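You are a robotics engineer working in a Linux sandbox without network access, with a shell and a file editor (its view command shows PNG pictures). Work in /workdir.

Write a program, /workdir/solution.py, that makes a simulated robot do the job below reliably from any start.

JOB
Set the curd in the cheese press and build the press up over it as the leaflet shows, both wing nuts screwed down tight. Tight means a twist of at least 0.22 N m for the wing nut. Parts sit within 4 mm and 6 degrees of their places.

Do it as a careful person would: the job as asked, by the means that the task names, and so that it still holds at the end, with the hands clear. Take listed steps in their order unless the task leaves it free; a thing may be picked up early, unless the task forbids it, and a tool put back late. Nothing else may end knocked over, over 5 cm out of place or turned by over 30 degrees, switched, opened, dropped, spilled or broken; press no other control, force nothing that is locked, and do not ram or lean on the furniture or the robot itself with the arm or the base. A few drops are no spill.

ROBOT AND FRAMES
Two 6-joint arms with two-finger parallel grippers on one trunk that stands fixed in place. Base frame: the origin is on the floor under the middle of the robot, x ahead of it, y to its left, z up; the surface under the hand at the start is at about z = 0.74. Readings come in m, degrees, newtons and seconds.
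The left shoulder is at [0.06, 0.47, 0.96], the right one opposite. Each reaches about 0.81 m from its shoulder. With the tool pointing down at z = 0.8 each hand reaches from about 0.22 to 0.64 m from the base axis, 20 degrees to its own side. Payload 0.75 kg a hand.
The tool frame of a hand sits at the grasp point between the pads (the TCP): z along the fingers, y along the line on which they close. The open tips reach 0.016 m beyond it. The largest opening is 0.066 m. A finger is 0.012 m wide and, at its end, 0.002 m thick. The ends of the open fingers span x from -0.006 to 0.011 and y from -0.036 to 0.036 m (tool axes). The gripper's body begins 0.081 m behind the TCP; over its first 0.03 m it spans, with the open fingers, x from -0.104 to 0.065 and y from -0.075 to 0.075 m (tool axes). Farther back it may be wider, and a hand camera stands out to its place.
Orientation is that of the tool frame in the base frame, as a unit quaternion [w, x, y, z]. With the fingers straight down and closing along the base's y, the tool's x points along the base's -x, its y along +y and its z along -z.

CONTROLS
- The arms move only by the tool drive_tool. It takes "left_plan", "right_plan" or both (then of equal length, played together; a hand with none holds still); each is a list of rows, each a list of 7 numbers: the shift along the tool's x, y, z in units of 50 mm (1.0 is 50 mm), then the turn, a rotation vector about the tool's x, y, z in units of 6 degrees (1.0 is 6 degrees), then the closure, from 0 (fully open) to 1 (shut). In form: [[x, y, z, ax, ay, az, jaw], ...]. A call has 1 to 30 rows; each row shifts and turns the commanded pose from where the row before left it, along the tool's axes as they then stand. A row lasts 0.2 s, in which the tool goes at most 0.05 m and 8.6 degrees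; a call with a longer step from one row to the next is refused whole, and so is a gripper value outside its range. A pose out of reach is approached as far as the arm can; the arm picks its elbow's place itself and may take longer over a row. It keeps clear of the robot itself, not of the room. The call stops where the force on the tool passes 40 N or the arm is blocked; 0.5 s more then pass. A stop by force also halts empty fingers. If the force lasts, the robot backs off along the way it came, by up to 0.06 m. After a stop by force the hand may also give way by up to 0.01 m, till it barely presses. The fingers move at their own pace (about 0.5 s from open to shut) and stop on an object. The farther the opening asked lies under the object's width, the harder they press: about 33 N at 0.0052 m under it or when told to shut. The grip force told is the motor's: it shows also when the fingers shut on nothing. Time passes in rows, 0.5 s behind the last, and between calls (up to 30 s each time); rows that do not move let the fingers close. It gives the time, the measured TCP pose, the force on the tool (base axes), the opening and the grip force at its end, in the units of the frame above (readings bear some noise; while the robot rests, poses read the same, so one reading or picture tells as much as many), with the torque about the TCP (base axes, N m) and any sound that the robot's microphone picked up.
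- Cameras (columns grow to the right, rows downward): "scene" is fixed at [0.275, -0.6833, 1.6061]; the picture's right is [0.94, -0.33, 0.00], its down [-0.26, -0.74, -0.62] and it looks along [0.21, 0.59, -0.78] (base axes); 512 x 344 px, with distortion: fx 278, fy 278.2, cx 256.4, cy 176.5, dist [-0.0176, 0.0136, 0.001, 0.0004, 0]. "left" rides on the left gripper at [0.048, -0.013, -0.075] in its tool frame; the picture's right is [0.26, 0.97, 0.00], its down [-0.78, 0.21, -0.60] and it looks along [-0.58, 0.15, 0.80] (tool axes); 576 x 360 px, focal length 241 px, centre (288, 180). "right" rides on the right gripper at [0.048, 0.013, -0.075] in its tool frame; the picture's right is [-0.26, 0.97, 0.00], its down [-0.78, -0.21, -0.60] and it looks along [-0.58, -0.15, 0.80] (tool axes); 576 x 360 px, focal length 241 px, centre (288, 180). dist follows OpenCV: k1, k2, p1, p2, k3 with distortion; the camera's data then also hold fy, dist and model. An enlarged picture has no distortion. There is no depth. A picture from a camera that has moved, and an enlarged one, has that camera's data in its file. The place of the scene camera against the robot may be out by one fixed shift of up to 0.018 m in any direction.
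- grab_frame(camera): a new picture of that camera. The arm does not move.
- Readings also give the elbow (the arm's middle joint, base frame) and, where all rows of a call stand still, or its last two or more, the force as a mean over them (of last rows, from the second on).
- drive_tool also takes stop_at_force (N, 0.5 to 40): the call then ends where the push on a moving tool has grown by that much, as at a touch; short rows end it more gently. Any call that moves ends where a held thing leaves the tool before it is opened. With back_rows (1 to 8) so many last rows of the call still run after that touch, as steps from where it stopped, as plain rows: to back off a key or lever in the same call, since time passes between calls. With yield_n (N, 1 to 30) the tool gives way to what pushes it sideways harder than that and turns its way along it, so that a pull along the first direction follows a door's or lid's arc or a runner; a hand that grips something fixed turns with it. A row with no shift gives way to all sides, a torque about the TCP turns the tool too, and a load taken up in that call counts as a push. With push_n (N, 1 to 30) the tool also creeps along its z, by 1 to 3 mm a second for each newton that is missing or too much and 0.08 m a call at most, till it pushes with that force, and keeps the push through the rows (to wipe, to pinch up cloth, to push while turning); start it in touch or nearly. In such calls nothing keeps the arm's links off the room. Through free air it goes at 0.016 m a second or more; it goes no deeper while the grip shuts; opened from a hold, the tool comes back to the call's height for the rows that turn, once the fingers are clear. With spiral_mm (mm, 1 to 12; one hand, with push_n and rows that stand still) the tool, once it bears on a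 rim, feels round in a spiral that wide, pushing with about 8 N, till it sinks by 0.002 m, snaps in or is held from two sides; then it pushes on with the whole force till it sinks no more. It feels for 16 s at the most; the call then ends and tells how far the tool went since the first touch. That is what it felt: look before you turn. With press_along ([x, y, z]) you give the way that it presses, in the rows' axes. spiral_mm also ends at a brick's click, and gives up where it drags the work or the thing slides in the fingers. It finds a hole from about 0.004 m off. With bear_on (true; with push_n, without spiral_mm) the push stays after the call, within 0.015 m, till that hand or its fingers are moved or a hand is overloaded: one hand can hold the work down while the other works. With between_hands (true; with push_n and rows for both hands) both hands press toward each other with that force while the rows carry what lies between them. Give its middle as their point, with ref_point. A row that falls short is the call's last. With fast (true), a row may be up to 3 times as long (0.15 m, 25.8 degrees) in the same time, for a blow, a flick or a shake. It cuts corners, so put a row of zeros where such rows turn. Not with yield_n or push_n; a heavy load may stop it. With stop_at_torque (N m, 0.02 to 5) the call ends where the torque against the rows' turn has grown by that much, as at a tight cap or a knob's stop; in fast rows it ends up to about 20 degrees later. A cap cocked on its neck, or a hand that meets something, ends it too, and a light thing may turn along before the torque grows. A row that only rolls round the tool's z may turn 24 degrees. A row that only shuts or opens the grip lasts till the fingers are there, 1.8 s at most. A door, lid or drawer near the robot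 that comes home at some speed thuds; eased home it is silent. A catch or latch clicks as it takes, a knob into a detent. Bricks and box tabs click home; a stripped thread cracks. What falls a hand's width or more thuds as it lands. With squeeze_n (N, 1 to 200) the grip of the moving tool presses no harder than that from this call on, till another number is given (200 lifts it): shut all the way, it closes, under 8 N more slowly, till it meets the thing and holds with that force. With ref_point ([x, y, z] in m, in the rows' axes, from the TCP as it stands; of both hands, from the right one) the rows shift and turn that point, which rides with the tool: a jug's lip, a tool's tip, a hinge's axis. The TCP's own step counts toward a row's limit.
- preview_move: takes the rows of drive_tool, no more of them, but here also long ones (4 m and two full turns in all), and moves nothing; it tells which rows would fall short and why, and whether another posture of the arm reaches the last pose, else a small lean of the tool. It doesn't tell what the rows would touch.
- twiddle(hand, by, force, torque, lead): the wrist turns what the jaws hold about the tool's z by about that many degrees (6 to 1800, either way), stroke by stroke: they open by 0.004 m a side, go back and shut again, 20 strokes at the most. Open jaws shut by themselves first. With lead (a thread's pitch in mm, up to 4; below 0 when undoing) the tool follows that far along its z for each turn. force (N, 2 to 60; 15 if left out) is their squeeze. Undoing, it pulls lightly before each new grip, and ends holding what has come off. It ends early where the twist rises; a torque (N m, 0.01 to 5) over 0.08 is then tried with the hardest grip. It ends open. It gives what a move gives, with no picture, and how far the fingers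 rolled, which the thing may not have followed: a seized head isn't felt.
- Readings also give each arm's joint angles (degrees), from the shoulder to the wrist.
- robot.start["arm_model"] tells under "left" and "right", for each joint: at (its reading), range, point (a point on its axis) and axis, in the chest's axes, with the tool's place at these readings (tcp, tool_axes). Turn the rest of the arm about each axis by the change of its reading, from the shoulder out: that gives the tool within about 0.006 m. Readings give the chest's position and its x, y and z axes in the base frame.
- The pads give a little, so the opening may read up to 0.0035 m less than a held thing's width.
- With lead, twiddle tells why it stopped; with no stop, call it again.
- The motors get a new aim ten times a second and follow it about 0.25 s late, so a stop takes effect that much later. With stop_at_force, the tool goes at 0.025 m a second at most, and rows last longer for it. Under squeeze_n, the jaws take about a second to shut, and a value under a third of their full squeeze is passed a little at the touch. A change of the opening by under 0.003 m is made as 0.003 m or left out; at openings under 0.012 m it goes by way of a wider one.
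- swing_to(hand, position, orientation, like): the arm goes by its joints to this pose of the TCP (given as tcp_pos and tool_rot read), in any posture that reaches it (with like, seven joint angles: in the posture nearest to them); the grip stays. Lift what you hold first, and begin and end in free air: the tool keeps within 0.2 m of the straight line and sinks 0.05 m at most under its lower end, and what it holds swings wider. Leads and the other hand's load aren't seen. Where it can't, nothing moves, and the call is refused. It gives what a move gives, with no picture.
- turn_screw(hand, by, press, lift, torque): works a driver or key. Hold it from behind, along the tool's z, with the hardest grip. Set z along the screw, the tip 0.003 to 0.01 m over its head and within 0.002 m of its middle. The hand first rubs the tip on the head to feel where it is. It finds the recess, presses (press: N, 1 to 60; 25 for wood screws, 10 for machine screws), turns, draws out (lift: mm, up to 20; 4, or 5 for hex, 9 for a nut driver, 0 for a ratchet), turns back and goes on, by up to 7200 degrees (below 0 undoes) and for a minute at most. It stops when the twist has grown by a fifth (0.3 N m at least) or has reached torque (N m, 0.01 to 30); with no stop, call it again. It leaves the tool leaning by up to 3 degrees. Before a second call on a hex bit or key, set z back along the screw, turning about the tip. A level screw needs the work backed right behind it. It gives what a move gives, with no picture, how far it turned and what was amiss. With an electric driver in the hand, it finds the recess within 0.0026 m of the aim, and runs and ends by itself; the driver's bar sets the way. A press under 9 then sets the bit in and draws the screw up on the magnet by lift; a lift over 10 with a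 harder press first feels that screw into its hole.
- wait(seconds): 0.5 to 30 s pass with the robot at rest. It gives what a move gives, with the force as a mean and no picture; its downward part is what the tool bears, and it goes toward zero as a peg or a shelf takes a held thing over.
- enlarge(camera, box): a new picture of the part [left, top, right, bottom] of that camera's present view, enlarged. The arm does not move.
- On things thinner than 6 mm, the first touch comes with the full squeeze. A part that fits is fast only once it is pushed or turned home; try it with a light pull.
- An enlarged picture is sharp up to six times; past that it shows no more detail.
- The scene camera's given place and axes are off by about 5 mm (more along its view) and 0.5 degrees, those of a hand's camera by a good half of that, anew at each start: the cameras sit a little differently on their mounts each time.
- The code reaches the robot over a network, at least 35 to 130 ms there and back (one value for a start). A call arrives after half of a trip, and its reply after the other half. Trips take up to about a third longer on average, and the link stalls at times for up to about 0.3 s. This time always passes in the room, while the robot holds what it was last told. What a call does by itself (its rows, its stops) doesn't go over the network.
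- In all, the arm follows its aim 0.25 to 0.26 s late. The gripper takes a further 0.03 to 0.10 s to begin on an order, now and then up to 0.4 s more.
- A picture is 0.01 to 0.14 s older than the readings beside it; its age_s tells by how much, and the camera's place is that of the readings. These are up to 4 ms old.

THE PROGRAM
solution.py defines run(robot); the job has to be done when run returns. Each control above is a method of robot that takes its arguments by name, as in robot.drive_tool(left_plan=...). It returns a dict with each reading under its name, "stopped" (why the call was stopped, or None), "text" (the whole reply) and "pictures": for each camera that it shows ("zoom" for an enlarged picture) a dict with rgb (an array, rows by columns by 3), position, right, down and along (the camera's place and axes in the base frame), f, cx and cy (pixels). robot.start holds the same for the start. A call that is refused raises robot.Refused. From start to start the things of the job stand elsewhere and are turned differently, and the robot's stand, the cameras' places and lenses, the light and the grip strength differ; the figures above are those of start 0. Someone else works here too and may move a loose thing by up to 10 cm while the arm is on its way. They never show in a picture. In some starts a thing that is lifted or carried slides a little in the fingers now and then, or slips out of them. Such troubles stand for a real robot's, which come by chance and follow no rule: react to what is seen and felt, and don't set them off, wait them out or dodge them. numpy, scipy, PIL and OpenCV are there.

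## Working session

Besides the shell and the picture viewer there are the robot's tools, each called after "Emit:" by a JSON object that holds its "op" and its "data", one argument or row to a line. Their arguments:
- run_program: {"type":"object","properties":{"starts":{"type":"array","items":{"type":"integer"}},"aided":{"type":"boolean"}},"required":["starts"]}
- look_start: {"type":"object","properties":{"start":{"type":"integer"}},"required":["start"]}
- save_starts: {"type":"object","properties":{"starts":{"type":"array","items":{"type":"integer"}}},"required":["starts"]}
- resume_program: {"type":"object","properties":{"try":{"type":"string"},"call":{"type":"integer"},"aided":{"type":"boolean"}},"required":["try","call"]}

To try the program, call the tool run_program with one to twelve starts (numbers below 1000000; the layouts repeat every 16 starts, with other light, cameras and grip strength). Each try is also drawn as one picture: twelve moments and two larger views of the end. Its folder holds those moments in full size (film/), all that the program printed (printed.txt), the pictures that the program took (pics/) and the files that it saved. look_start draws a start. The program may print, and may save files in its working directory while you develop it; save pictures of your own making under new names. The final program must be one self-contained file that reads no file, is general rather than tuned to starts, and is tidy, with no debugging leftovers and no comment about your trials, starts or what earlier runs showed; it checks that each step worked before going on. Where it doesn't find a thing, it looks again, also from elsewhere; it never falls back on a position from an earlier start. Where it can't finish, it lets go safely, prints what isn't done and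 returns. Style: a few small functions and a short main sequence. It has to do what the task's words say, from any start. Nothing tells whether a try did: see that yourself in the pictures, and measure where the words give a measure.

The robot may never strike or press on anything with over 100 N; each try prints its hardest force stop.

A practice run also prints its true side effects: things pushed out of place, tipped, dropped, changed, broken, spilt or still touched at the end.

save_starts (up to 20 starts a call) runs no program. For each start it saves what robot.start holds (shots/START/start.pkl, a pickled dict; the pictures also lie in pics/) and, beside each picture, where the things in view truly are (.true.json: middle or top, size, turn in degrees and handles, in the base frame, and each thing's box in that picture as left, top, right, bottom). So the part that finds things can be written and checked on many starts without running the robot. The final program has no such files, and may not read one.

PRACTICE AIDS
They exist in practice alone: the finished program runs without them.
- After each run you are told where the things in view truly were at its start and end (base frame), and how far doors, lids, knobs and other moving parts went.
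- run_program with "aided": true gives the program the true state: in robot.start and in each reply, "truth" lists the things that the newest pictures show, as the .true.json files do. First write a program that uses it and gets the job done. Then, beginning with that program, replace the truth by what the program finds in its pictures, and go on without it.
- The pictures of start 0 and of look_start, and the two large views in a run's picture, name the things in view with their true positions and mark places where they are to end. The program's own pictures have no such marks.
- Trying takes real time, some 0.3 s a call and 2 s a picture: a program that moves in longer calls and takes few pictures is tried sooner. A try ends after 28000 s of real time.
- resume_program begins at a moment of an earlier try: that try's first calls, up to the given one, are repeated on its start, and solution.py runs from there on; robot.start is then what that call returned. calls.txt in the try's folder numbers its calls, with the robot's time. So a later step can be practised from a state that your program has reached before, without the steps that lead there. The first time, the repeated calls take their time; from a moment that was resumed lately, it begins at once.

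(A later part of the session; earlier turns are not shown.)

```bash
cd /workdir; cat src/j_nuts.py src/z_main.py tools/dbg.py
```

```text
# ---------------------------------------------------------------- screwing the nuts down

# The half-open fingers push the wings round like a pin spanner. The twist read includes up to 0.2 N m of friction.
SPANNER, CLEAR_OF_WINGS, WING_LEAD, STROKE_END, TWIST_READ = 0.024, 0.056, 31, 120, 0.7


def bearing(arm, point):
    x, y, _ = point - arm.shoulder
    return math.degrees(math.atan2(y, x))


def spanner_pose(arm, foot, lean, spin):
    """The tool's pose with its fingertips on either side of a nut's hub."""
    return (shift(*foot + 16 * MM * Z) @ turn(Z, bearing(arm, foot)) @ turn(Y, 180 - lean) @ turn(Z, spin)
            @ shift(-2.7 * MM, 0, -7 * MM))


def spanner_arm(arms, foot):
    """The arm that reaches a nut with the least lean, and that lean; None if none does."""
    for lean, arm in itertools.product((0, 4, 8, 12, 15), arms):
        if angles_for(arm.shoulder, spanner_pose(arm, foot, lean, 0))[2] > 28:
            return arm, lean
    return None


def look_at_nut(bench, arm, nut):
    view = look(bench, arm, corners_of(nut, 0.01)).of(bench.base)
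    score, pose = locate(nut, [nut.pose @ turn(Z, angle) for angle in (0, -15, 15)], [view], spread_of(1, 1.5, 0.3, 8))
    if score < 0.3:
        raise Trouble("a nut is not to be seen on its rod")
    nut.pose = shift(*place_of(pose)) @ turn(Z, heading(pose))


def twist_home(arm):
    """Leans on the wings a little harder each time. Tells whether the nut stood the whole twist."""
    for lead in (1, 1.3, 1.6, 1.6, 1.9, 1.9, 2.2, 2.2):
        arm.drive([arm.angles + [0, 0, 0, 0, 0, lead]], 0.02, learn=0)
        if arm.torque[2] > TWIST_READ:
            return True
    return False


def stroke(arm, nut, lean):
    """Turns a nut by up to half a turn. Tells whether it has come tight."""
    foot = place_of(nut.pose)
    start = (bearing(arm, foot) - heading(nut.pose) - 70 + 160) % 180 - 160
    poses = np.array([spanner_pose(arm, foot, lean, spin) for spin in np.linspace(start, STROKE_END, 16)])
    arm.drive(angles_for(arm.shoulder, poses[:1]), 0.03)
    arm.settle(poses[0], 1.2 * MM)
    arm.grip(SPANNER)
    tight = not arm.glide(poses[1:], learn=0, stop_at_torque=0.15) and twist_home(arm)
    nut.pose = shift(*foot) @ turn(Z, bearing(arm, foot) - arm.angles[5] - WING_LEAD)
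    arm.drive([arm.angles - [0, 0, 0, 0, 0, 12]], 0.02, learn=0)
    arm.grip(CLEAR_OF_WINGS)
    return tight


def screw_down(bench, nut):
    """Turns a nut until it is tight."""
    sight_on_press(bench, nut, np.array([nut.pose @ turn(Z, angle) for angle in range(0, 180, 20)]))
    reach = spanner_arm(bench.arms, place_of(nut.pose))
    if not reach:
        raise Trouble("a nut is out of reach")
    arm, lean = reach
    arm.grip(CLEAR_OF_WINGS)
    go(bench, arm, [shift(0, 0, 0.03) @ spanner_pose(arm, place_of(nut.pose), lean, spin) for spin in (0, -90, 90)])
    look_at_nut(bench, arm, nut)
    for _ in range(30):
        tight = stroke(arm, nut, lean)
        look_at_nut(bench, arm, nut)
        if tight and foot_height(nut) < 219:
            return raise_hand(arm, LIFT)
    raise Trouble("a nut did not go down tight")


# ---------------------------------------------------------------- the job

def put_aside(bench, arm):
    """Frees a hand: what it holds goes onto the table, and it withdraws."""
    if arm.load:
        thing = arm.load[0]
        raise_hand(arm, lift_for(thing, bench.things))
        for pose in resting_places(thing.kind, without(bench.things, thing)):
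            if len(tools_for(bench, arm, thing, pose, NEARLY, LIFT, present_grip(arm))):
                set_down(bench, arm, pose)
                thing.lost = not examine(bench, thing)
                return
        raise Trouble(f"there is no room to put the {thing.kind} down")
    if length(place_of(arm.rest - arm.pose)) > 0.03:
        raise_hand(arm, max(min(TABLE + TALLEST + 0.05 - place_of(arm.pose)[2], 0.1), 0))


def withdraw(bench):
    for arm in bench.arms:
        put_aside(bench, arm)
    for arm in bench.arms:
        park(bench, arm)


def recover(bench):
    """Frees the hands, measures the press again and looks for the parts that have gone astray, nearby first."""
    for arm in bench.arms:
        put_aside(bench, arm)
    spots = [place_of(thing.pose) * [1, 1, 0] + TABLE * Z for thing in bench.things if thing.lost and not thing.fitted]
    bench.things = [thing for thing in bench.things if thing.fitted or not thing.lost]
    bench.keep_above(PARTS_HEIGHT)
    if not examine(bench, bench.base):
        raise Trouble("the base is not where it was")
    nearby = [tile for tile in TILES if any(length(tile - spot) < 0.2 for spot in spots)]
    survey(bench, 2 * spots, nearby, TILES, TILES)


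def persist(bench, action, *arguments, remedy=recover):
    """Does something, and after each mishap tries the remedy and begins again."""
    for attempt in range(ATTEMPTS):
        try:
            if attempt:
                remedy(bench)
            return action(bench, *arguments)
        except Trouble:
            if attempt == ATTEMPTS - 1:
                raise


def take_stock(bench):
    """Measures the arms and finds everything on the table."""
    bench.keep_above(TALLEST)
    persist(bench, withdraw, remedy=withdraw)
    persist(bench, find_tall_things, remedy=withdraw)
    bench.keep_above(PARTS_HEIGHT)
    for arm in bench.arms:
        persist(bench, measure_arm, arm, remedy=withdraw)
    persist(bench, measure_leaflet, remedy=withdraw)
    persist(bench, survey, TILES, TILES)


def run(robot):
    bench, doing = Bench(robot), "finding the parts"
    try:
        take_stock(bench)
        for step in STEPS:
            doing = f"fitting a {step.kind}"
            persist(bench, fit_part, step)
            persist(bench, bring_within_reach)
        doing = "screwing the nuts down"
        for nut in 2 * bench.all("nut"):
            persist(bench, screw_down, nut)
    except (Trouble, robot.Refused) as trouble:
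        print(f"Not done from {doing} on: {trouble}.")
    for arm in bench.arms:
        try:
            put_aside(bench, arm)
            park(bench, arm)
        except (Trouble, robot.Refused) as trouble:
            print(f"The {arm.side} hand could not withdraw: {trouble}.")
# development only: logs by wrapping
import pickle,time,os,traceback
np.set_printoptions(precision=2,suppress=True,linewidth=200)
N=[0]; U=np.array([1e3,1e3,1e3,1,1,1]); CALLS=[0]; LAST={}; G=globals()
_print=print
def print(*a):
    with open('log.txt','a') as f: _print(*a,file=f)
def overlay(view,items,name):
    im=np.clip(view.colours,0,255).astype(np.uint8).copy()
    for k,(solids,pose) in enumerate(items):
        for u in view.outline(solids,pose,5)[1]:
            x,y=int(round(u[0])),int(round(u[1]))
            if 0<=y<im.shape[0] and 0<=x<im.shape[1]: im[y:y+2,x:x+2]=[(0,255,0),(255,0,255),(0,255,255)][k%3]
    N[0]+=1; cv2.imwrite('o%04d_%s.jpg'%(N[0],name),im[:,:,::-1],[1,88]); return N[0]
def wrap(f):
    inner=G[f.__name__[1:]]; G[f.__name__[1:]]=lambda *a,**k:f(inner,*a,**k)
QUIET=[0]
@wrap
def _locate(f,thing,guesses,views,spread,*a):
    r=f(thing,guesses,views,spread,*a)
    if not QUIET[0]:
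        for v in views[-2:]: n=overlay(v.of(thing),[(thing.solids,r[1])],thing.kind)
        print('  o%d'%n,thing.kind,'match %.2f'%r[0],'step',step_between(guesses[0],r[1])*U,'call',CALLS[0])
    return r
@wrap
def _pick_out(f,mosaic,kind,things,count):
    QUIET[0]+=1; r=f(mosaic,kind,things,count); QUIET[0]-=1
    print('  o0 picked',kind,['%.2f(%.0f,%.0f,%.0f)'%(s,*(place_of(t.pose)-TABLE*Z)*1e3) for s,t in r[:5]]); return r
@wrap
def _examine(f,bench,thing):
    p=thing.pose; r=f(bench,thing); print('  examined',thing.kind,r,where(thing),'moved',(place_of(thing.pose-p)*1e3).round(),'call',CALLS[0]); return r
def where(t): return '%s tilt %.0f yaw %.0f'%(((place_of(t.pose)-TABLE*Z)*1e3).round(),tilt(t.pose),heading(t.pose))
@wrap
def _plan_step(f,bench,step):
    t,arm,g,stop=r=f(bench,step); print('PLAN',step.kind,where(t),arm.side,'lean',round(180-tilt(g.pose)),(place_of(g.pose)*1e3).round(),'final' if stop is None else 'via %s'%place_of(stop),'call',CALLS[0]); return r
@wrap
def _look_at_load(f,bench,arm,slip,swings=(0,)):
    s=f(bench,arm,slip,swings)
    if slip==.5: t=arm.load[0]; print('  sink %.1f'%foot_height(t),(step_between(LAST['mouth'],t.pose)*U)[[0,1,3,4,5]],'F',arm.force,'m %.2f'%s,'o%d'%N[0],'call',CALLS[0])
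    return s
@wrap
def _find_mouth(f,bench,arm,step):
    m=LAST['mouth']=f(bench,arm,step); print('  mouth',place_of(m-at_height(bench,step,step.entry))*1e3,'q',arm.angles.round()); checkpoint(bench,'mouth',step=STEPS.index(step),mouth=m); return m
@wrap
def _check_seat(f,bench,thing,step):
    try: f(bench,thing,step)
    finally: report(bench.robot)
@wrap
def _sight_on_press(f,bench,thing,guesses):
    f(bench,thing,guesses); print('  sighted',thing.kind,'foot %.1f'%foot_height(thing),(apply(inverse(bench.base.pose),place_of(thing.pose))*1e3).round(1),'tilt %.1f'%tilt(thing.pose),'o%d'%N[0])
@wrap
def _persist(f,bench,action,*a,**k):
    if action is G['fit_part']: checkpoint(bench,'step',step=STEPS.index(a[0]))
    if action is G['screw_down']: checkpoint(bench,'step',step=12)
    return f(bench,action,*a,**k)
@wrap
def _pull_press(f,bench,end,way,arm,tool):
    print('PULL',where(bench.base),end,way,arm.side,'expect',(lambda p:(place_of(p),heading(p)))(trailed(bench.base.pose,end,way)[-1]),'call',CALLS[0]); f(bench,end,way,arm,tool); report(bench.robot)
@wrap
def _stroke(f,arm,nut,lean):
    h=heading(nut.pose); z=foot_height(nut); r=f(arm,nut,lean); print('  stroke',arm.side,lean,'from z %.1f yaw %.0f'%(z,h),r,'F',arm.force,'call',CALLS[0]); return r
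@wrap
def _twist_home(f,arm):
    q=arm.angles[5]; r=f(arm); print('  twist',r,arm.torque,'went %.1f'%(arm.angles[5]-q)); return r
@wrap
def _measure_arm(f,bench,arm):
    f(bench,arm); print('calibrated',arm.side,len(arm.sightings),where(bench.base),arm.flaws[:6],'call',CALLS[0])
@wrap
def _find_tall_things(f,bench):
    f(bench); print('tall',[(t.kind,where(t)) for t in bench.things],'call',CALLS[0])
@wrap
def _survey(f,bench,*r):
    try: f(bench,*r)
    finally: compare(bench)
def compare(bench):
    T=bench.robot.truth
    if not T: return print('SURVEY',[(t.kind,where(t)) for t in bench.things if not t.fitted])
    b=[u for u in T if 'base' in u['name']]; d=(np.array(b[0]['centre'])-place_of(bench.base.pose))*[1,1,0] if b else 0; out=[]
    for t in bench.things:
        c=apply(t.pose,np.mean(bounds(t.solids),0))+d; e=[length((c-u['centre'])[:2])*1e3 for u in T if u['name'].split()[-1]==t.kind]
        if not t.fitted: out.append('%s %s'%(t.kind,'%.0f'%min(e) if e else '?'))
    print('SURVEY errors',', '.join(out),'call',CALLS[0],'t %.0f'%(time.time()-T0))
T0=time.time()
_init=Trouble.__init__
def _new(s,*a): _init(s,*a); print('TROUBLE',*a,'call',CALLS[0],'in',[f.name for f in traceback.extract_stack()[:-1] if f.name[0] not in '_<'][-4:])
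Trouble.__init__=_new
class Spy:
    def __init__(s,r): s.r=r; s.start=r.start; s.Refused=r.Refused; s.truth=r.start.get('truth')
    def __getattr__(s,n):
        def f(*a,**k):
            CALLS[0]+=1; o=getattr(s.r,n)(*a,**k); LAST['reply']=o
            if o.get('truth') and n=='grab_frame': s.truth=o['truth']
            if o.get('stopped'): print('  STOPPED call',CALLS[0],o['stopped'][:90])
            for w in('thud','click','crack','sound','heard'):
                if w in o['text'] : print('  SOUND call',CALLS[0],[l for l in o['text'].splitlines() if w in l][:1]); break
            return o
        return f
def report(robot,base_name='press base'):
    if not robot.truth: return
    robot.grab_frame(camera='scene'); T=robot.truth; b=[t for t in T if t['name']==base_name]
    if not b: return
    b=b[0]; B=shift(*b['centre'][:2],TABLE)@turn(Z,b['yaw'])
    on=sorted([t for t in T if t is not b and (abs(apply(inverse(B),t['centre'])[:2])<[.13,.085]).all()],key=lambda t:t['foot_top_z'][0])
    print('  TRUTH',b['centre'][:2],b['yaw'],*['%s%s/%s'%(t['name'].split()[-1],(apply(inverse(B),[*t['centre'][:2],t['foot_top_z'][0]])*1e3).round().astype(int).tolist(),t['tilt']) for t in on[-3:]],'t %.0f'%(time.time()-T0))
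def checkpoint(bench,tag,**extra):
    arms=[{k:v for k,v in a.__dict__.items() if k not in('robot','reply','load')}|dict(load=a.load and (bench.things.index(a.load[0]),a.load[1])) for a in bench.arms]
    pickle.dump(dict(call=CALLS[0],arms=arms,things=[{k:v for k,v in t.__dict__.items() if k!='solids'} for t in bench.things],extra=extra),open('ck%04d_%s%s.pkl'%(CALLS[0],tag,extra.get('step','')),'wb'))
def restore(bench,c):
    CALLS[0]=c['call']
    for d in c['things']: t=Thing(d['kind'],d['pose']); t.__dict__.update(d); bench.things.append(t)
    bench.base=bench.all('base')[0]
    for a,d in zip(bench.arms,c['arms']): a.__dict__.update(d); a.load=d['load'] and (bench.things[d['load'][0]],d['load'][1])
    return c['extra']
@wrap
def _take_stock(f,bench):
    if not CHECKPOINT: return f(bench)
    import base64; k=restore(bench,pickle.loads(base64.b64decode(CHECKPOINT)))['step']; LAST['skip']=STEPS[:k]
@wrap
def _fit_part(f,bench,step):
    if step not in LAST.get('skip',()): f(bench,step)
@wrap
def _run(f,robot):
    robot=Spy(robot)
    try: f(robot)
    except Exception: print(traceback.format_exc()); raise
    report(robot); print('END',CALLS,'t %.0f'%(time.time()-T0))
```

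```bash
cd /workdir; cat src/a_geom.py src/b_view.py src/c_parts.py
```

```text
import collections
import copy
import functools
import itertools
import math

import cv2
import numpy as np
from scipy import ndimage, optimize, spatial
from scipy.sparse import csgraph
from scipy.spatial.transform import Rotation

MM = 0.001
TABLE = 0.74
X, Y, Z = np.eye(3)
CHANCE = np.random.default_rng(0)


class Trouble(Exception):
    """A step did not work."""


# ---------------------------------------------------------------- poses (4 x 4 matrices)

def shift(x=0.0, y=0.0, z=0.0):
    pose = np.eye(4)
    pose[:3, 3] = x, y, z
    return pose


def turn(axis, degrees):
    pose = np.eye(4)
    pose[:3, :3] = cv2.Rodrigues(np.asarray(axis, float) * math.radians(degrees))[0]
    return pose


def place_of(pose):
    return pose[:3, 3]


def apply(pose, points):
    return np.asarray(points) @ pose[:3, :3].T + pose[:3, 3]


def inverse(pose):
    result = np.eye(4)
    result[:3, :3] = pose[:3, :3].T
    result[:3, 3] = -pose[:3, :3].T @ pose[:3, 3]
    return result


def nudged(pose, step):
    """The pose shifted by step[:3] (m) and turned about its own origin by step[3:] (degrees), in base axes."""
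    result = turn(step[3:], 1) @ pose
    result[:3, 3] = pose[:3, 3] + step[:3]
    return result


def step_between(start, end):
    """The step that nudges start to end."""
    spin = Rotation.from_matrix(end[:3, :3] @ start[:3, :3].T).as_rotvec(degrees=True)
    return np.concatenate([end[:3, 3] - start[:3, 3], spin])


def heading(pose):
    return math.degrees(math.atan2(pose[1, 0], pose[0, 0]))


def tilt(pose):
    """The angle between the pose's z axis and the upright."""
    return math.degrees(math.acos(np.clip(pose[2, 2], -1, 1)))


def best(scored, count=1):
    """The first few of the tuples, ordered by the score that each begins with."""
    return sorted(scored, key=lambda entry: -entry[0])[:count]


def length(vector):
    return np.linalg.norm(vector, axis=-1)


def unit(vector):
    return vector / (length(vector)[..., None] + 1e-12)


# ---------------------------------------------------------------- solids, given in mm

class Tube:
    """An upright cylinder, with a bore or without."""

    def __init__(self, radius, bottom, top, bore=0.0, at=(0, 0), rims=(0, 1)):
        self.radius, self.bore, self.heights = radius * MM, bore * MM, np.array([bottom, top]) * MM
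        self.at, self.rims = np.array([*at, 0]) * MM, rims
        self.corners = self.at + np.c_[[[-self.radius] * 2, [self.radius] * 2], self.heights]

    def edges(self, eye, spacing):
        """Points on the rims and on the outline seen from the eye, and the edge's direction at each."""
        for radius in filter(None, (self.radius, self.bore)):
            angles = np.linspace(0, 2 * np.pi, int(np.clip(6.3 * radius / spacing, 16, 96)), endpoint=False)
            outward = np.c_[np.cos(angles), np.sin(angles), 0 * angles]
            for rim in self.rims:
                yield self.at + radius * outward + self.heights[rim] * Z, outward[:, [1, 0, 2]] * [-1, 1, 0]
        x, y, _ = eye - self.at
        if math.hypot(x, y) > 1.05 * self.radius:
            for side in (-1, 1):
                angle = math.atan2(y, x) + side * math.acos(self.radius / math.hypot(x, y))
                foot = self.at + self.radius * np.array([math.cos(angle), math.sin(angle), 0])
                yield segment(foot + self.heights[0] * Z, foot + self.heights[1] * Z, spacing)

    def hides(self, points, eye, margin):
        """Which points' lines of sight pass through the tube, grown by the margin."""
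        start, ray = points - self.at, eye - points + 1e-9
        cuts = (self.heights + [-margin, margin] - start[:, 2:]) / ray[:, 2:]
        enter, leave = np.maximum(cuts.min(1), 0), np.minimum(cuts.max(1), 1)
        a, b, c = (ray[:, :2] ** 2).sum(1), (start * ray)[:, :2].sum(1), (start[:, :2] ** 2).sum(1)
        nearest, *ends = (a * t * t + 2 * b * t + c for t in (np.clip(-b / a, enter, leave), enter, leave))
        in_wall = np.maximum(*ends) > (self.bore - margin) ** 2 if self.bore else True
        return (enter < leave) & (nearest < (self.radius + margin) ** 2) & in_wall

    def distance(self, points):
        out = length(points[..., :2] - self.at[:2])
        across = np.maximum(out - self.radius, self.bore - out if self.bore else -1)
        along = np.maximum(self.heights[0] - points[..., 2], points[..., 2] - self.heights[1])
        return np.where((across > 0) & (along > 0), np.hypot(across, along), np.maximum(across, along))


class Block:
    """A convex solid between two polygons of as many corners."""

    def __init__(self, first, second):
        first, second = np.array(first) * MM, np.array(second) * MM
        self.corners = np.r_[first, second]
        self.lines = [*zip(first, np.roll(first, 1, 0)), *zip(second, np.roll(second, 1, 0)), *zip(first, second)]
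        self.faces = np.unique(spatial.ConvexHull(self.corners).equations.round(6), axis=0)

    def edges(self, eye, spacing):
        return (segment(a, b, spacing) for a, b in self.lines)

    def hides(self, points, eye, margin):
        outside = points @ self.faces[:, :3].T + self.faces[:, 3] - margin
        rate = (eye - points) @ self.faces[:, :3].T + 1e-12
        enter, leave = np.where(rate < 0, -outside / rate, 0).max(1), np.where(rate > 0, -outside / rate, 1).min(1)
        return np.maximum(enter, 0) < np.minimum(leave, 1)

    def distance(self, points):
        return (points @ self.faces[:, :3].T + self.faces[:, 3]).max(-1)


def box(xs, ys, zs):
    ring = [(xs[0], ys[0]), (xs[1], ys[0]), (xs[1], ys[1]), (xs[0], ys[1])]
    return Block(*([(x, y, z) for x, y in ring] for z in zs))


def bounds(solids):
    corners = np.concatenate([solid.corners for solid in solids])
    return corners.min(0), corners.max(0)


def segment(a, b, spacing):
    count = min(int(length(b - a) / spacing + 0.5), 24)
    return a + (b - a) * (np.arange(count)[:, None] + 0.5) / max(count, 1), np.tile(unit(b - a), (count, 1))


def hidden(solids, pose, points, eye, margin):
    points, eye = apply(inverse(pose), points), apply(inverse(pose), eye)
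    return np.any([solid.hides(points, eye, margin) for solid in solids], axis=0)


def screened(things, points, eyes, margin):
    """Which points are hidden by the things, from one eye or from one for each point."""
    covered, rays = np.zeros(len(points), bool), unit(points - eyes)
    for thing in things:
        low, high = bounds(thing.solids)
        near = length(np.cross(apply(thing.pose, (low + high) / 2) - points, rays)) < length(high - low) / 2 + margin
        if near.any():
            covered[near] |= hidden(thing.solids, thing.pose, points[near], np.broadcast_to(eyes, points.shape)[near], margin)
    return covered


# ---------------------------------------------------------------- fitting solids to pictures

SURPRISE = 0.004  # what a fit has to gain in its match for each squared spread that it strays from the guess


class View:
    """A picture, the pose of its camera, and the things that may stand in front of what is looked for."""

    def __init__(self, picture, camera, screens=()):
        self.camera, self.screens = camera, list(screens)
        self.focal, self.centre = picture["f"], np.array([picture["cx"], picture["cy"]]) - 0.5
        self.colours = cv2.GaussianBlur(picture["rgb"].astype(np.float32), (0, 0), 0.7)
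        self.size = np.array(self.colours.shape[1::-1])
        gx, gy = (cv2.Sobel(self.colours, -1, *order, scale=1 / 8) for order in ((1, 0), (0, 1)))
        xx, xy, yy = ((a * b).sum(2) for a, b in ((gx, gx), (gx, gy), (gy, gy)))
        faint = (1.5 + 0.03 * cv2.blur(self.colours.sum(2) / 3, (5, 5))) ** 2
        self.grain = np.dstack([xx - yy, 2 * xy]) / (xx + yy + faint)[..., None]

    @property
    def eye(self):
        return place_of(self.camera)

    def of(self, thing):
        """The same view, with this thing no longer a screen."""
        view = copy.copy(self)
        view.screens = [screen for screen in self.screens if screen is not thing]
        return view

    def project(self, points):
        local = apply(inverse(self.camera), points)
        return self.centre + self.focal * local[..., :2] / np.maximum(local[..., 2:], 1e-3)

    def ray(self, pixels):
        flat = (np.asarray(pixels, float) - self.centre) / self.focal
        return unit(np.concatenate([flat, np.ones_like(flat[..., :1])], -1) @ self.camera[:3, :3].T)

    def shows(self, points, border=2):
        pixels = self.project(points)
        seen = ((pixels >= border) & (pixels < self.size - border)).all(-1)
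        seen[seen] = ~screened(self.screens, points[seen], self.eye, 2 * MM)
        return seen

    def outline(self, solids, pose, spacing=4):
        """The solids' visible edge points, their pixels and the edges' normals in the picture."""
        eye = apply(inverse(pose), self.eye)
        edges = [edge for solid in solids for edge in solid.edges(eye, spacing * length(eye) / self.focal)]
        points, ways = (np.concatenate(part) for part in zip(*edges))
        points, ways = apply(pose, points), ways @ pose[:3, :3].T
        strides = np.minimum(length(np.diff(self.project(points), axis=0, prepend=0)), 12)
        seen = np.diff(np.cumsum(strides) // np.clip(strides.sum() / 300, spacing / 2, 10), prepend=-1) > 0
        seen[seen] = self.shows(points[seen])
        seen[seen] = ~hidden(solids, pose, points[seen], self.eye, -0.1 * MM)
        points, ways, pixels = points[seen], ways[seen], self.project(points[seen])
        return points, pixels, unit(self.project(points + 1e-4 * ways) - pixels)[:, ::-1] * [1, -1]

    def find_edges(self, pixels, normals, reach):
        """How far along its normal the likeliest edge lies from each pixel, and how clear it is (0 to 1)."""
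        steps = np.arange(-reach - 1, reach + 1.1, 0.5)
        line = pixels[:, None] + steps[:, None] * normals[:, None]
        profile = sum(sample(self.colours, line + side * normals[:, None, ::-1] * [1, -1]) for side in (-1, 0, 1)) / 3
        slope = length(profile[:, 2:] - profile[:, :-2])
        clear = slope / (slope + 2.5 + 0.04 * profile[:, 1:-1].mean(2))
        before, here, after = slope[:, :-2], slope[:, 1:-1], slope[:, 2:]
        merit = clear[:, 1:-1] ** 2 * np.exp(-(steps[2:-2] / reach) ** 2) * ((here >= before) & (here > after))
        best = np.arange(len(pixels)), merit.argmax(1)
        finer = 0.25 * (before - after)[best] / np.minimum((before - 2 * here + after)[best], -1e-6)
        return steps[2:-2][best[1]] + np.clip(finer, -0.25, 0.25), clear[:, 1:-1][best] * (merit[best] > 0)

    def slopes(self, points, normals, pivot):
        """Pixels moved along the normals for each part of a step about the pivot."""
        local = apply(inverse(self.camera), points)
        push = np.c_[normals, -(normals * local[:, :2]).sum(1) / local[:, 2]] * self.focal / local[:, 2:]
        push = push @ self.camera[:3, :3].T
        return np.c_[push, np.radians(np.cross(points - pivot, push))]

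    def agreement(self, pixels, normals, blur=0.0):
        """How well the picture's edges run as the given ones do: near 0 by chance, 1 at best."""
        grain = cv2.GaussianBlur(self.grain, (0, 0), blur) if blur else self.grain
        x, y = normals[..., 0], normals[..., 1]
        return (sample(grain, pixels) * np.stack([x * x - y * y, 2 * x * y], -1)).sum(-1)


def enlarged(robot, name, camera, focal, frame, points):
    """The named camera's view, enlarged round the points."""
    local = apply(inverse(camera), points)
    pixels = frame / 2 + focal * local[:, :2] / np.maximum(local[:, 2:], 0.02)
    low, high = np.clip([pixels.min(0), pixels.max(0)], 0, frame)
    size = frame * np.clip(((high - low) / frame).max(), 1 / 6, 0.95)
    corner = np.clip((low + high - size) / 2, 0, frame - size)
    return View(robot.enlarge(camera=name, box=[int(v) for v in (*corner, *corner + size)])["pictures"]["zoom"], camera)


def sample(image, pixels):
    """The image's values at an array of pixels, which need not be whole."""
    flat = np.asarray(pixels, np.float32).reshape(-1, 2)
    padded = np.resize(flat, (len(flat) // 1024 + 1, 1024, 2))
    values = cv2.remap(image, padded, None, cv2.INTER_LINEAR, borderMode=cv2.BORDER_REPLICATE)
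    return values.reshape(-1, *image.shape[2:])[:len(flat)].reshape(*np.shape(pixels)[:-1], *image.shape[2:])


def spread_of(across, up, lean, spin):
    """A spread of poses (its columns are independent, likely steps), from millimetres and degrees."""
    return np.diag([across * MM, across * MM, up * MM, lean, lean, spin])


def refine(solids, pose, views, spread, prior=None, reaches=(6, 4, 3, 2, 2, 1.5)):
    """The pose that lays the solids' edges on those of the views, within about the spread of the prior.
    Also gives what the views alone know about it (an inverse covariance)."""
    prior, stiffness = pose if prior is None else prior, np.linalg.inv(spread @ spread.T)
    knowledge = np.zeros((6, 6))
    for reach in reaches:
        rows = []
        for view in views:
            points, pixels, normals = view.outline(solids, pose)
            if len(points):
                noise = math.hypot(0.4, 0.15 * MM * view.focal / length(place_of(pose) - view.eye))
                rows.append(np.c_[view.slopes(points, normals, place_of(pose)),
                                  *view.find_edges(pixels, normals, reach), np.full(len(points), 3 * noise)])
        if not rows:
            break
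        slopes, (gaps, clear, noise) = np.concatenate(rows)[:, :6], np.concatenate(rows)[:, 6:].T
        step, pull = np.zeros(6), stiffness @ step_between(pose, prior)
        for _ in range(4):
            weights = clear ** 2 / (1 + ((gaps - slopes @ step) / (0.4 * reach)) ** 2) ** 2 / noise ** 2
            knowledge = slopes.T * weights @ slopes
            step = np.linalg.solve(knowledge + stiffness, slopes.T * weights @ gaps + pull)
        pose = nudged(pose, step)
    return pose, knowledge


def match(solids, pose, views):
    """How well the solids at this pose agree with the views (0 to 1)."""
    scores = np.concatenate([view.agreement(*view.outline(solids, pose)[1:]) for view in views])
    return scores.sum() / (len(scores) + 12)


def slide(solids, pose, view, radius, count=1):
    """The poses, at the same distance and up to radius pixels off, at which the solids best suit the view."""
    _, pixels, normals = view.outline(solids, pose)
    keep = np.linspace(0, len(pixels) - 1, min(len(pixels), 250)).astype(int)
    stride = max(1.0, radius / 24)
    grid = np.arange(-radius, radius + 0.1, stride)
    offsets = np.stack(np.meshgrid(grid, grid), -1)
    scores = view.agreement(pixels[keep] + offsets[:, :, None], normals[keep], 0.7 * stride).sum(-1) / (len(keep) + 3)
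    peaks = np.argwhere(scores == ndimage.maximum_filter(scores, 5))
    peaks = peaks[np.argsort(-scores[tuple(peaks.T)])[:count]]
    ray = place_of(pose) - view.eye
    middle = pixels.mean(0) if len(pixels) else view.centre
    swings = [np.degrees(np.cross(view.ray(middle), view.ray(middle + offsets[tuple(peak)]))) for peak in peaks]
    return [(scores[tuple(peak)], shift(*np.cross(np.radians(swing), ray)) @ pose) for peak, swing in zip(peaks, swings)]


def scatter(solids, pose, views, spread):
    """Poses within about the spread that suit the views, with rough scores: the ends of many short random climbs."""
    draws, outlines = np.zeros((40, 6)), [[part[::1 + len(part) // 80] for part in view.outline(solids, pose)] for view in views]
    for reach, blur in ((1.2, 3), (0.5, 2.5), (0.3, 2), (0.15, 1.5)):
        draws = draws[:, None] + reach * CHANCE.normal(size=(len(draws), 25, 6)) * (np.arange(25) > 0)[:, None]
        scores = -SURPRISE * length(draws) ** 2
        for view, (points, pixels, normals) in zip(views, outlines):
            moves = [draws @ (view.slopes(points, way + 0 * normals, place_of(pose)) @ spread).T for way in np.eye(2)]
            scores += view.agreement(pixels + np.stack(moves, -1), normals, blur).sum(-1) / (len(points) + 3) / len(views)
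        draws, scores = draws[np.arange(len(draws)), scores.argmax(1)], scores.max(1)
    return [(score, nudged(pose, spread @ draw)) for score, draw in zip(scores, draws)]


# ---------------------------------------------------------------- the parts and the hand (mm; a part's origin is at its foot)

ROD_X, ROD_TOP, PLATE_TOP = 95.7, 233.5, 25
PLATE = [box((-130, 130), (-85, 85), (3, PLATE_TOP)),
         *(Tube(7, PLATE_TOP, PLATE_TOP + 7, at=(x, 0), rims=(1,)) for x in (-ROD_X, ROD_X)),
         *(Tube(4, PLATE_TOP, PLATE_TOP + 6.5, at=at) for at in itertools.product((-53.4, 53.4), repeat=2))]
RODS = [[Tube(3.75, PLATE_TOP + 7, ROD_TOP - 23.5, at=(x, 0), rims=(1,)), Tube(4, ROD_TOP - 23.5, ROD_TOP - 1, at=(x, 0), rims=(1,)),
         Tube(3.2, ROD_TOP - 1, ROD_TOP, at=(x, 0), rims=(1,))] for x in (-ROD_X, ROD_X)]
BASE = PLATE + RODS[0] + RODS[1]
WING = [(7.6, 1.4), (13.1, 3.1), (20.5, 11.8), (20.4, 19.3), (14.1, 20.3), (7.6, 11)]
SHAPES = {
    "base": BASE,
    "board": [box((-110, 110), (-50, 50), (0, 8)), *(Tube(3.5, 8, 22, at=(x, 20), rims=(1,)) for x in (-80, -30)),
              *(box((x - 8, x + 8), (17, 33), (8, 16)) for x in (20, 75))],
    "leaflet": [Block(*([(x, -96, 0), (x, 96, 0), (x, 0, 265)] for x in (-210, 210)))],
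    "dish": [Tube(70, 0, 24, 66.3), Tube(54, 3, 9, 51.9, rims=(1,)), Tube(52.2, 3, 6.9, 49.9, rims=(1,)), Tube(67, 0.5, 4, rims=())],
    "hoop": [Tube(49, 0, 75, 46.4), Tube(46.7, 1, 74, 45.4, rims=(1,)), Tube(45, 1, 47, rims=(1,))],
    "follower": [Tube(44.5, 0, 12), Tube(10, 12, 30), Tube(8, 30, 32, rims=(1,))],
    "block": [Tube(21.6, 0, 45, 10.3)],
    "bar": [box((-118, 118), (-17, 17), (0, 18)), *(Tube(4.8, 18, 18.05, at=(x, 0), rims=(1,)) for x in (-ROD_X, ROD_X))],
    "spring": [Tube(8.8, 2, 38, 5.5)],
    "washer": [Tube(13, 0, 3, 4.3)],
    "nut": [Tube(8.3, 0, 11, 4.2), *(Block(*([(x, side * y, z) for y, z in WING] for x in (-1.5, 1.5))) for side in (-1, 1))]}
# Edges that help to tell a part from other things, though not to measure it.
MARKS = {"spring": [Tube(8.9, z, z + 0.01, rims=(1,)) for z in range(6, 36, 4)]}
PALM = [box((-25, 25), (-75, 75), (-100, -81)), box((-104, -30), (-23, 23), (-138, -95)), box((30, 68), (-28, 28), (-95, -65)),
        Tube(42, -200, -100)]


class Thing:
    """A part, or something that is only in the way."""

    def __init__(self, kind, pose, solids=None):
        self.kind, self.pose, self.solids = kind, pose, solids or SHAPES[kind]
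        self.fitted = self.lost = False


def lost(thing, how="is not where it was"):
    thing.lost = True
    return Trouble(f"the {thing.kind} {how}")


@functools.cache
def edge_points(kind):
    return np.concatenate([points for solid in SHAPES[kind] for eye in (X, Y) for points, _ in solid.edges(eye, 3 * MM)])


@functools.cache
def outer_points(kind):
    """Points on a part's edges, about a centimetre apart."""
    return edge_points(kind)[np.unique((edge_points(kind) / (10 * MM)).round(), axis=0, return_index=True)[1]]


def points_on(thing):
    points = outer_points(thing.kind)
    return apply(thing.pose, points[np.linspace(0, len(points) - 1, min(len(points), 30)).astype(int)])


def middle_of(thing):
    return apply(thing.pose, np.mean(bounds(thing.solids), axis=0))


def corners_of(thing, margin=0.0):
    low, high = bounds(thing.solids)
    return apply(thing.pose, list(itertools.product(*zip(low - margin, high + margin))))


def without(things, thing):
    return [other for other in things if other is not thing]


def locate(thing, guesses, views, spread, tries=5):
    """The match and the pose of a thing that lies within about the spread of one of the guesses, most likely the first."""
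    solids, views, fits = thing.solids, [view.of(thing) for view in views], []
    starts = [(score, pose, index) for index, guess in enumerate(guesses) for score, pose in scatter(solids, guess, views, spread)]
    for _, pose, index in [(0, guesses[0], 0), *best(starts, tries)]:
        pose = refine(solids, pose, views, spread, guesses[index], (7, 5, 3, 2, 2))[0]
        strays = length(np.linalg.solve(spread, step_between(guesses[index], pose))) ** 2 + 5 * (index > 0)
        fits.append((match(solids, pose, views) - SURPRISE * strays, pose))
    pose = best(fits)[0][1]
    return math.sqrt(math.prod(max(match(edges, pose, views), 0) for edges in (solids, MARKS.get(thing.kind, solids)))), pose


def fingers(opening):
    """The fingers' tapered ends, in the tool frame."""
    tip = [(-1.3, 0, 16), (8.7, 0, 16), (8.7, 1.5, 16), (-1.3, 1.5, 16)]
    root = [(-21.5, 5.4, -45), (20.5, 6.3, -45), (21.1, 27.9, -45), (-21.5, 27.9, -45)]
    return [Block(*([(x, side * (opening / MM / 2 + y), z) for x, y, z in ring] for ring in (tip, root))) for side in (-1, 1)]


def knuckles(opening):
    """The fingers' thick rear parts."""
    return [box((-25, 32), sorted(side * (opening / MM / 2 + y) for y in (6, 27)), (-70, -44)) for side in (-1, 1)]


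def camera_mount(side):
    """The hand camera's pose in the tool frame as it is built, before it is measured."""
    sign = 1 if side == "left" else -1
    return shift(0.0484, -0.0129 * sign, -0.074) @ turn(Z, 90 - 14.84 * sign) @ turn(X, -36.64)


@functools.cache
def hand_balls(side):
    """Balls that fill the shut hand: middle in the tool frame, radius, and their share of the opening along y."""
    body = [(50, -13 if side == "left" else 13, -79, 20), (-6, 0, -125, 40), (0, 0, -165, 40), (-45, 0, -122, 25),
            *((x, y, z, 15) for x in (-70, -91) for y in (-10, 10) for z in (-109, -127)),
            *((x, y, -95, 15) for x in (-13, 13) for y in range(-63, 64, 18))]
    finger = [(x, 16, z, 12.5) for x in (-14, 3, 21) for z in (-52, -69)]
    for back in (0.8, 6, 12, 20, 30, 42, 55):
        radius = 0.75 + 0.17 * back
        edges = -1.3 - 0.33 * back + 0.7 * radius, 8.7 + 0.2 * back - 0.7 * radius
        finger += [(x, 0.1 * back + radius, 16 - back, radius) for x in edges]
    return np.array([(*np.array(ball) * MM, 0) for ball in body]
                    + [(*np.array(ball) * [1, sign, 1, 1] * MM, sign / 2) for ball in finger for sign in (-1, 1)])


FRAME, FOCAL = np.array([576, 360]), 241.3
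```

```bash
cd /workdir; cat src/c_scan.py src/d_kin.py src/e_arm.py src/f_cal.py
```

```text
# ---------------------------------------------------------------- searching the table

class Mosaic:
    """The edges that some views show, laid on level planes over the table."""

    def __init__(self, views, area, pitch):
        self.views, self.pitch, self.layers, self.low = views, pitch, {}, np.min(area, 0)[:2]
        self.size = (np.ptp(area, axis=0)[:2] / pitch).astype(int)
        self.fields = [self.levelled(view) for view in views]

    def levelled(self, view):
        """The view's edges as they would run on a level plane, and where its screens leave the table in sight."""
        pixels = np.stack(np.meshgrid(*map(np.arange, view.size)), -1)
        grain = view.grain @ [1, 1j]
        normals = np.stack([np.sqrt(grain).real, np.sqrt(grain).imag], -1)
        normals = np.dstack([normals, -(normals * (pixels - view.centre)).sum(-1) / view.focal]) @ view.camera[:2, :3].T
        grain = abs(grain) * (unit(normals) @ [1, 1j]) ** 2
        rays = view.ray(pixels[3::6, 3::6])
        spots = view.eye + rays * (TABLE + 0.03 - view.eye[2]) / np.minimum(rays[..., 2:], -0.1)
        seen = cv2.resize(view.shows(spots, 0).astype(np.float32), view.size)
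        blur = 0.6 * self.pitch * view.focal / np.median(length(spots - view.eye))
        return cv2.GaussianBlur((np.dstack([grain.real, grain.imag, 1 + 0 * seen]) * seen[..., None]).astype(np.float32), (0, 0), blur)

    def layer(self, level):
        """The edges on the plane that lies so many pitches above the table: row after row, twice over."""
        if level not in self.layers:
            plane = np.c_[np.eye(4, 2) * self.pitch, [*self.low, TABLE + level * self.pitch, 1]]
            total = np.zeros((*self.size[::-1], 3), np.float32)
            for view, field in zip(self.views, self.fields):
                lens = np.c_[np.eye(3, 2) * view.focal, [*view.centre, 1]]
                total += cv2.warpPerspective(field, lens @ inverse(view.camera)[:3] @ plane, self.size,
                                             flags=cv2.WARP_INVERSE_MAP + cv2.INTER_LINEAR)
            self.layers[level] = np.tile((total[..., :2] / (total[..., 2:] + 0.3)).reshape(-1, 2).T, 2).copy()
        return self.layers[level]

    def scores(self, solids, stance):
        """How well the solids' level edges, as seen from above, suit each spot of the table."""
        eye, (low, high) = apply(inverse(stance), 9 * Z), bounds(solids)
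        edges = [edge for solid in solids for edge in solid.edges(eye, max(2 * MM, length(high - low) / 25))]
        points, ways = (np.concatenate(part) for part in zip(*edges))
        points, ways = apply(stance, points), ways @ stance[:3, :3].T
        weights = sum(1.0 - hidden(solids, stance, points, Z + 0.4 * side, -0.1 * MM) for side in (X, -X, Y, -Y))
        keep = (weights > 1) & (abs(ways[:, 2]) < 0.7)
        cells, grains = (points[keep] / self.pitch).round().astype(int), -weights[keep] * (unit(ways[keep, :2]) @ [1, 1j]) ** 2
        lengthwise = (grains * np.conj(grains.sum() + 1e-3)).real > 0
        return np.sqrt(math.prod(self.agreement(cells[group], grains[group]) for group in (lengthwise, ~lengthwise) if group.any()))

    def agreement(self, cells, grains):
        total = np.zeros(self.size.prod(), np.float32)
        for (x, y, level), grain in zip(cells, grains / abs(grains).sum()):
            start = (y * self.size[0] + x) % len(total)
            for edges, share in zip(self.layer(level), (grain.real, grain.imag)):
                cv2.scaleAdd(edges[start:start + len(total)], share, total, total)
        return np.maximum(total, 0).reshape(self.size[::-1])

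    def candidates(self, solids, stances, count):
        """The likeliest poses of the solids on the table, each in one of the stances."""
        top, choice = np.zeros(self.size[::-1], np.float32), np.zeros(self.size[::-1], int)
        for index, stance in enumerate(stances):
            scores = self.scores(solids, stance)
            choice[scores > top], top = index, np.maximum(scores, top)
        peaks = np.argwhere((top == ndimage.maximum_filter(top, 7)) & (top > 0))
        return best([(top[y, x], shift(*self.low + self.pitch * np.array([x, y]), TABLE) @ stances[choice[y, x]]) for y, x in peaks], count)


def lying(kind, yaw, pitch=0, roll=0):
    """A part's pose on its side, with its middle over the origin."""
    pose = turn(Z, yaw) @ turn(Y, 90 - pitch) @ turn(Z, roll) @ shift(*-np.mean(bounds(SHAPES[kind]), axis=0))
    return shift(0, 0, -apply(pose, edge_points(kind))[:, 2].min()) @ pose


def stances(kind):
    """The ways in which a thing may rest: those upright, then any on its side."""
    yaws = {"base": range(0, 180, 3), "leaflet": range(0, 180, 3), "board": range(0, 360, 3), "bar": range(0, 180, 2),
            "nut": range(0, 180, 15)}.get(kind, [0])
    leans = {"block": [(0, 0)], "spring": [(0, 0), (25, 0)], "nut": [(0, -20), (0, 0), (0, 20)]}.get(kind, [])
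    return filter(None, ([turn(Z, yaw) for yaw in yaws], [lying(kind, yaw, *lean) for yaw in range(0, 360, 12) for lean in leans]))


# ---------------------------------------------------------------- the arms' kinematics (joint angles in degrees)

SHOULDERS = {"left": np.array([0.06, 0.47, 0.96]), "right": np.array([0.06, -0.47, 0.96])}
UPPER_ARM, FOREARM, HAND = 0.3058, 0.3, 0.1997
JOINTS = [(Z, 0), (Y, UPPER_ARM), (Y, FOREARM), (Z, 0), (Y, 0), (Z, HAND)]


def turns(axis, degrees):
    """Rotation matrices about one axis for an array of angles."""
    across, angles = np.cross(np.eye(3), axis), np.radians(degrees)[..., None, None]
    return np.eye(3) + np.sin(angles) * across + (1 - np.cos(angles)) * across @ across


def links(shoulder, angles):
    """The pose at the end of each link, for one set of angles or an array of them. The last is the tool's."""
    pose, poses = np.tile(shift(*shoulder), (*np.shape(angles)[:-1], 1, 1)), []
    for (axis, reach), angle in zip(JOINTS, np.moveaxis(angles, -1, 0)):
        pose = pose.copy()
        pose[..., :3, :3] = pose[..., :3, :3] @ turns(axis, angle)
        pose[..., :3, 3] += reach * pose[..., :3, 2]
        poses.append(pose)
    return poses


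def angles_for(shoulder, poses):
    """The joint angles that give tool poses, elbow up. Out of reach, the arm is stretched toward them."""
    wrist = poses[..., :3, 3] - HAND * poses[..., :3, 2] - shoulder
    span = np.clip(length(wrist), 0.05, UPPER_ARM + FOREARM)
    waist = np.degrees(np.arctan2(wrist[..., 1], wrist[..., 0]))
    elbow = np.arccos(np.clip((span ** 2 - UPPER_ARM ** 2 - FOREARM ** 2) / (2 * UPPER_ARM * FOREARM), -1, 1))
    lean = (np.arctan2(length(wrist[..., :2]), wrist[..., 2])
            - np.arctan2(FOREARM * np.sin(elbow), UPPER_ARM + FOREARM * np.cos(elbow)))
    rest = np.swapaxes(turns(Z, waist) @ turns(Y, np.degrees(lean + elbow)), -1, -2) @ poses[..., :3, :3]
    roll, spin = np.arctan2(rest[..., 1, 2], rest[..., 0, 2]), np.arctan2(rest[..., 2, 1], -rest[..., 2, 0])
    pitch = np.arccos(np.clip(rest[..., 2, 2], -1, 1))
    return np.stack([waist, *np.degrees([lean, elbow, roll, pitch, spin])], -1)


# ---------------------------------------------------------------- an arm

# What sets the true hand apart from its readings: offsets of the six joints (degrees), a shift of the shoulder,
# and a step of the camera on its mount.
FLAW_SPREAD = np.r_[1.5, 1.5, 1.5, 3, 3, 3, 3 * MM, 3 * MM, 1 * MM, [5 * MM] * 3, [0.25] * 3]


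def play(angles):
    """How far each joint trails its aim, through friction."""
    return np.array([0.3, 0.45 + 0.4 * abs(math.sin(math.radians(angles[1]))), 0.38, 0.08, 0.15, 0.15])


def in_steps(shoulder, corners, stride):
    """Joint angles along straight lines between the corners, so close that the tool goes a stride (m) at most."""
    path = []
    for start, end in zip(corners, corners[1:]):
        poses = links(shoulder, np.linspace(start, end, 9))[-1]
        spins = Rotation.from_matrix(poses[1:, :3, :3] @ np.swapaxes(poses[:-1, :3, :3], 1, 2)).magnitude()
        count = 8 * max(length(np.diff(poses[:, :3, 3], axis=0)).max() / stride, np.degrees(spins).max() / min(300 * stride + 2, 7 + 30 * stride))
        path.extend(np.linspace(start, end, int(count) + 2)[1:])


class Arm:
    """One arm with its gripper and camera. Poses and angles are true ones, unless they are called readings."""

    def __init__(self, robot, side):
        self.robot, self.side, self.flaws, self.sightings = robot, side, 0 * FLAW_SPREAD, []
        self.closure, self.load, self.sag, self.floor = 0.0, None, np.zeros(6), TABLE
        self.rest = shift(*SHOULDERS[side]) @ turn(Z, -75 * np.sign(SHOULDERS[side][1])) @ shift(0.21, 0, 0.14) @ turn(Y, 180)
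        self.read(robot.start)
        self.aim = self.readings

    def read(self, reply):
        pose = shift(*reply[self.side + "_tcp_pos"])
        pose[:3, :3] = Rotation.from_quat(np.roll(reply[self.side + "_tool_rot"], -1)).as_matrix()
        self.readings, self.opening = angles_for(SHOULDERS[self.side], pose), reply[self.side + "_opening"]
        self.force, self.torque = (np.array(reply[self.side + name]) for name in ("_force", "_torque"))
        self.reply = reply
        if self.load:
            self.load[0].pose = self.pose @ self.load[1]

    @property
    def shoulder(self):
        return SHOULDERS[self.side] + self.flaws[6:9]

    @property
    def angles(self):
        return self.readings + self.flaws[:6]

    @property
    def pose(self):
        return links(self.shoulder, self.angles)[-1]

    def body(self):
        poses = links(self.shoulder, self.angles)
        return [Thing("hand", poses[5], PALM + fingers(self.opening) + knuckles(self.opening)),
                *(Thing("limb", pose, [Tube(45, -300, 0)]) for pose in poses[1:3])]

    def camera(self, readings, flaws):
        tool = links(SHOULDERS[self.side] + flaws[6:9], readings + flaws[:6])[-1]
        return tool @ nudged(camera_mount(self.side), flaws[9:])

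    def send(self, orders, **options):
        """Plays rows, each given as joint readings to aim at and a closure. Tells whether nothing stopped the arm."""
        for first in range(0, len(orders), 30):
            rows = []
            for aim, self.closure in orders[first:first + 30]:
                before, after = links(self.shoulder, np.array([self.aim, aim]))[-1]
                step = step_between(np.eye(4), inverse(before) @ after).round(7)
                rows.append([float(value) for value in (*step[:3] / 0.05, *step[3:] / 6, self.closure)])
                self.aim = aim
            self.read(self.robot.drive_tool(**{self.side + "_plan": rows}, **options))
            if self.reply["stopped"]:
                self.aim = self.readings
                if self.load and "left the tool" in self.reply["stopped"]:
                    thing, self.load = self.load[0], None
                    raise lost(thing, "slipped out of the fingers")
                return False
        return True

    def drive(self, corners, stride, learn=0.6, **options):
        """Goes through the corners (joint angles), each joint's aim leading it by its play.
        Of what it misses them by, it takes a share for the arm's sag; in touch with things that share is to be 0."""
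        corners = np.array(corners) - self.flaws[:6]
        corners[:, 2] = np.maximum(corners[:, 2], 11)
        aims, reached, ways = [self.aim], self.readings, np.zeros(6)
        for wanted in in_steps(self.shoulder, [self.readings, *corners], stride):
            moves = abs(wanted - reached) > 0.06
            ways, reached = np.where(moves, np.sign(wanted - reached), ways), np.where(moves, wanted, reached)
            aims.append(reached + ways * play(reached) - self.sag)
        aims = [aim for pair in zip(aims, aims[1:]) for aim in in_steps(self.shoulder, pair, 0.048)]
        done = self.send([(aim, self.closure) for aim in aims], **options)
        if done:
            self.sag = np.clip(self.sag + learn * (self.readings - reached), -3, 3)
        return done

    def glide(self, poses, stride=0.01, **options):
        """Goes in straight lines from where the tool is through the poses."""
        path = []
        for start, end in zip([self.pose, *poses], poses):
            step = step_between(start, end)
            count = int(max(length(step[:3]) / stride, length(step[3:]) / 4)) + 1
            path += [nudged(start, step * part / count) for part in range(1, count + 1)]
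        corners = angles_for(self.shoulder, np.array(path))
        if abs(np.diff(corners, axis=0, prepend=[self.angles])).max() > 40 or corners[:, 2].min() < 3:
            raise Trouble(f"the {self.side} arm cannot go straight there")
        return self.drive(corners, 0.02, **options)

    def settle(self, pose, within=1.2 * MM):
        """Brings the tool to the pose in free air, most exactly in the level."""
        for learn in (0.5, 0.4, 0.3, 0.25, 0.2, 0.2):
            self.glide([pose], 0.006, learn=learn)
            if length(step_between(self.pose, pose) * [1, 1, 0.3, 0.4 * MM, 0.4 * MM, 0.4 * MM]) < within:
                break

    def grip(self, opening, **options):
        self.closure = 1 - min(opening / 0.066, 1)
        self.read(self.robot.drive_tool(**{self.side + "_plan": [[0] * 6 + [self.closure]] * 2}, **options))

    def view(self, points):
        """A picture, enlarged round the points."""
        view = enlarged(self.robot, self.side, self.camera(self.readings, self.flaws), FOCAL, FRAME, points)
        view.screens = [Thing("hand", self.pose, fingers(self.opening) + knuckles(self.opening))]
        return view


# ---------------------------------------------------------------- measuring the arms' flaws

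def sight_base(view, guess, doubt):
    """The base's pose in one view, if the guess is up to doubt (degrees) off; also its knowledge and match."""
    starts = [start for spin, rise in itertools.product(np.linspace(-doubt, doubt, 5), (-3, 0, 3))
              for start in slide(PLATE, shift(0, 0, rise * doubt * MM) @ guess @ turn(Z, spin), view, view.focal * doubt / 40, 2)]
    spread, fits = spread_of(5 * doubt, 5 * doubt, doubt, doubt), []
    for _, pose in best(starts, 4):
        pose, _ = refine(PLATE, pose, [view], spread, guess, (8, 6, 4, 3, 2))
        pose, knowledge = refine(BASE, pose, [view], spread, guess, (8, 6, 5, 4, 3, 2, 2))
        fits.append((match(BASE, pose, [view]), pose, knowledge))
    return best(fits)[0]


def sight_fingers(view, tool, opening):
    """The tool's pose as the fingers show it in one view; also its knowledge and match."""
    solids, view.screens = fingers(opening), [Thing("hand", tool, knuckles(opening))]
    ray = unit(place_of(tool) - view.eye)
    starts = [slide(solids, shift(*ray * depth) @ tool, view, view.focal / 9)[0] for depth in np.arange(-12, 13, 2) * MM]
    fits = [refine(solids, pose, [view], spread_of(5, 5, 0.4, 0.4), tool) for _, pose in best(starts, 3)]
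    return best([(match(solids, pose, [view]), pose, knowledge) for pose, knowledge in fits])[0]


def note_sighting(arm, view, pose, knowledge, of_base):
    doubt = np.linalg.inv(knowledge + np.eye(6)) + spread_of(0.3, 0.3, 0.1, 0.1) ** 2
    arm.sightings.append((of_base, arm.readings, view.camera, pose, np.linalg.cholesky(np.linalg.inv(doubt)).T))


def calibrate(arms, base):
    """Finds the arms' flaws and the base's pose that explain all sightings best. Gives the pose."""
    def unpack(values):
        return (values[3:].reshape(len(arms), -1) * FLAW_SPREAD,
                shift(*place_of(base)[:2] + 0.1 * values[:2], TABLE) @ turn(Z, heading(base) + 30 * values[2]))

    def misfits(values):
        flaws, pose = unpack(values)
        for arm, own in zip(arms, flaws):
            cameras = arm.camera(np.array([sighting[1] for sighting in arm.sightings]).reshape(-1, 6), own)
            for (of_base, _, believed, seen, weight), camera in zip(arm.sightings, cameras):
                relative = inverse(camera) @ pose if of_base else inverse(nudged(camera_mount(arm.side), own[9:]))
                yield weight @ step_between(seen, believed @ relative)

    fit = optimize.least_squares(lambda values: np.concatenate([values, *misfits(values)]),
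                                 np.zeros(3 + len(arms) * len(FLAW_SPREAD)), loss="soft_l1", ftol=1e-4)
    flaws, pose = unpack(fit.x)
    for arm, own in zip(arms, flaws):
        arm.flaws = own
    return pose
```

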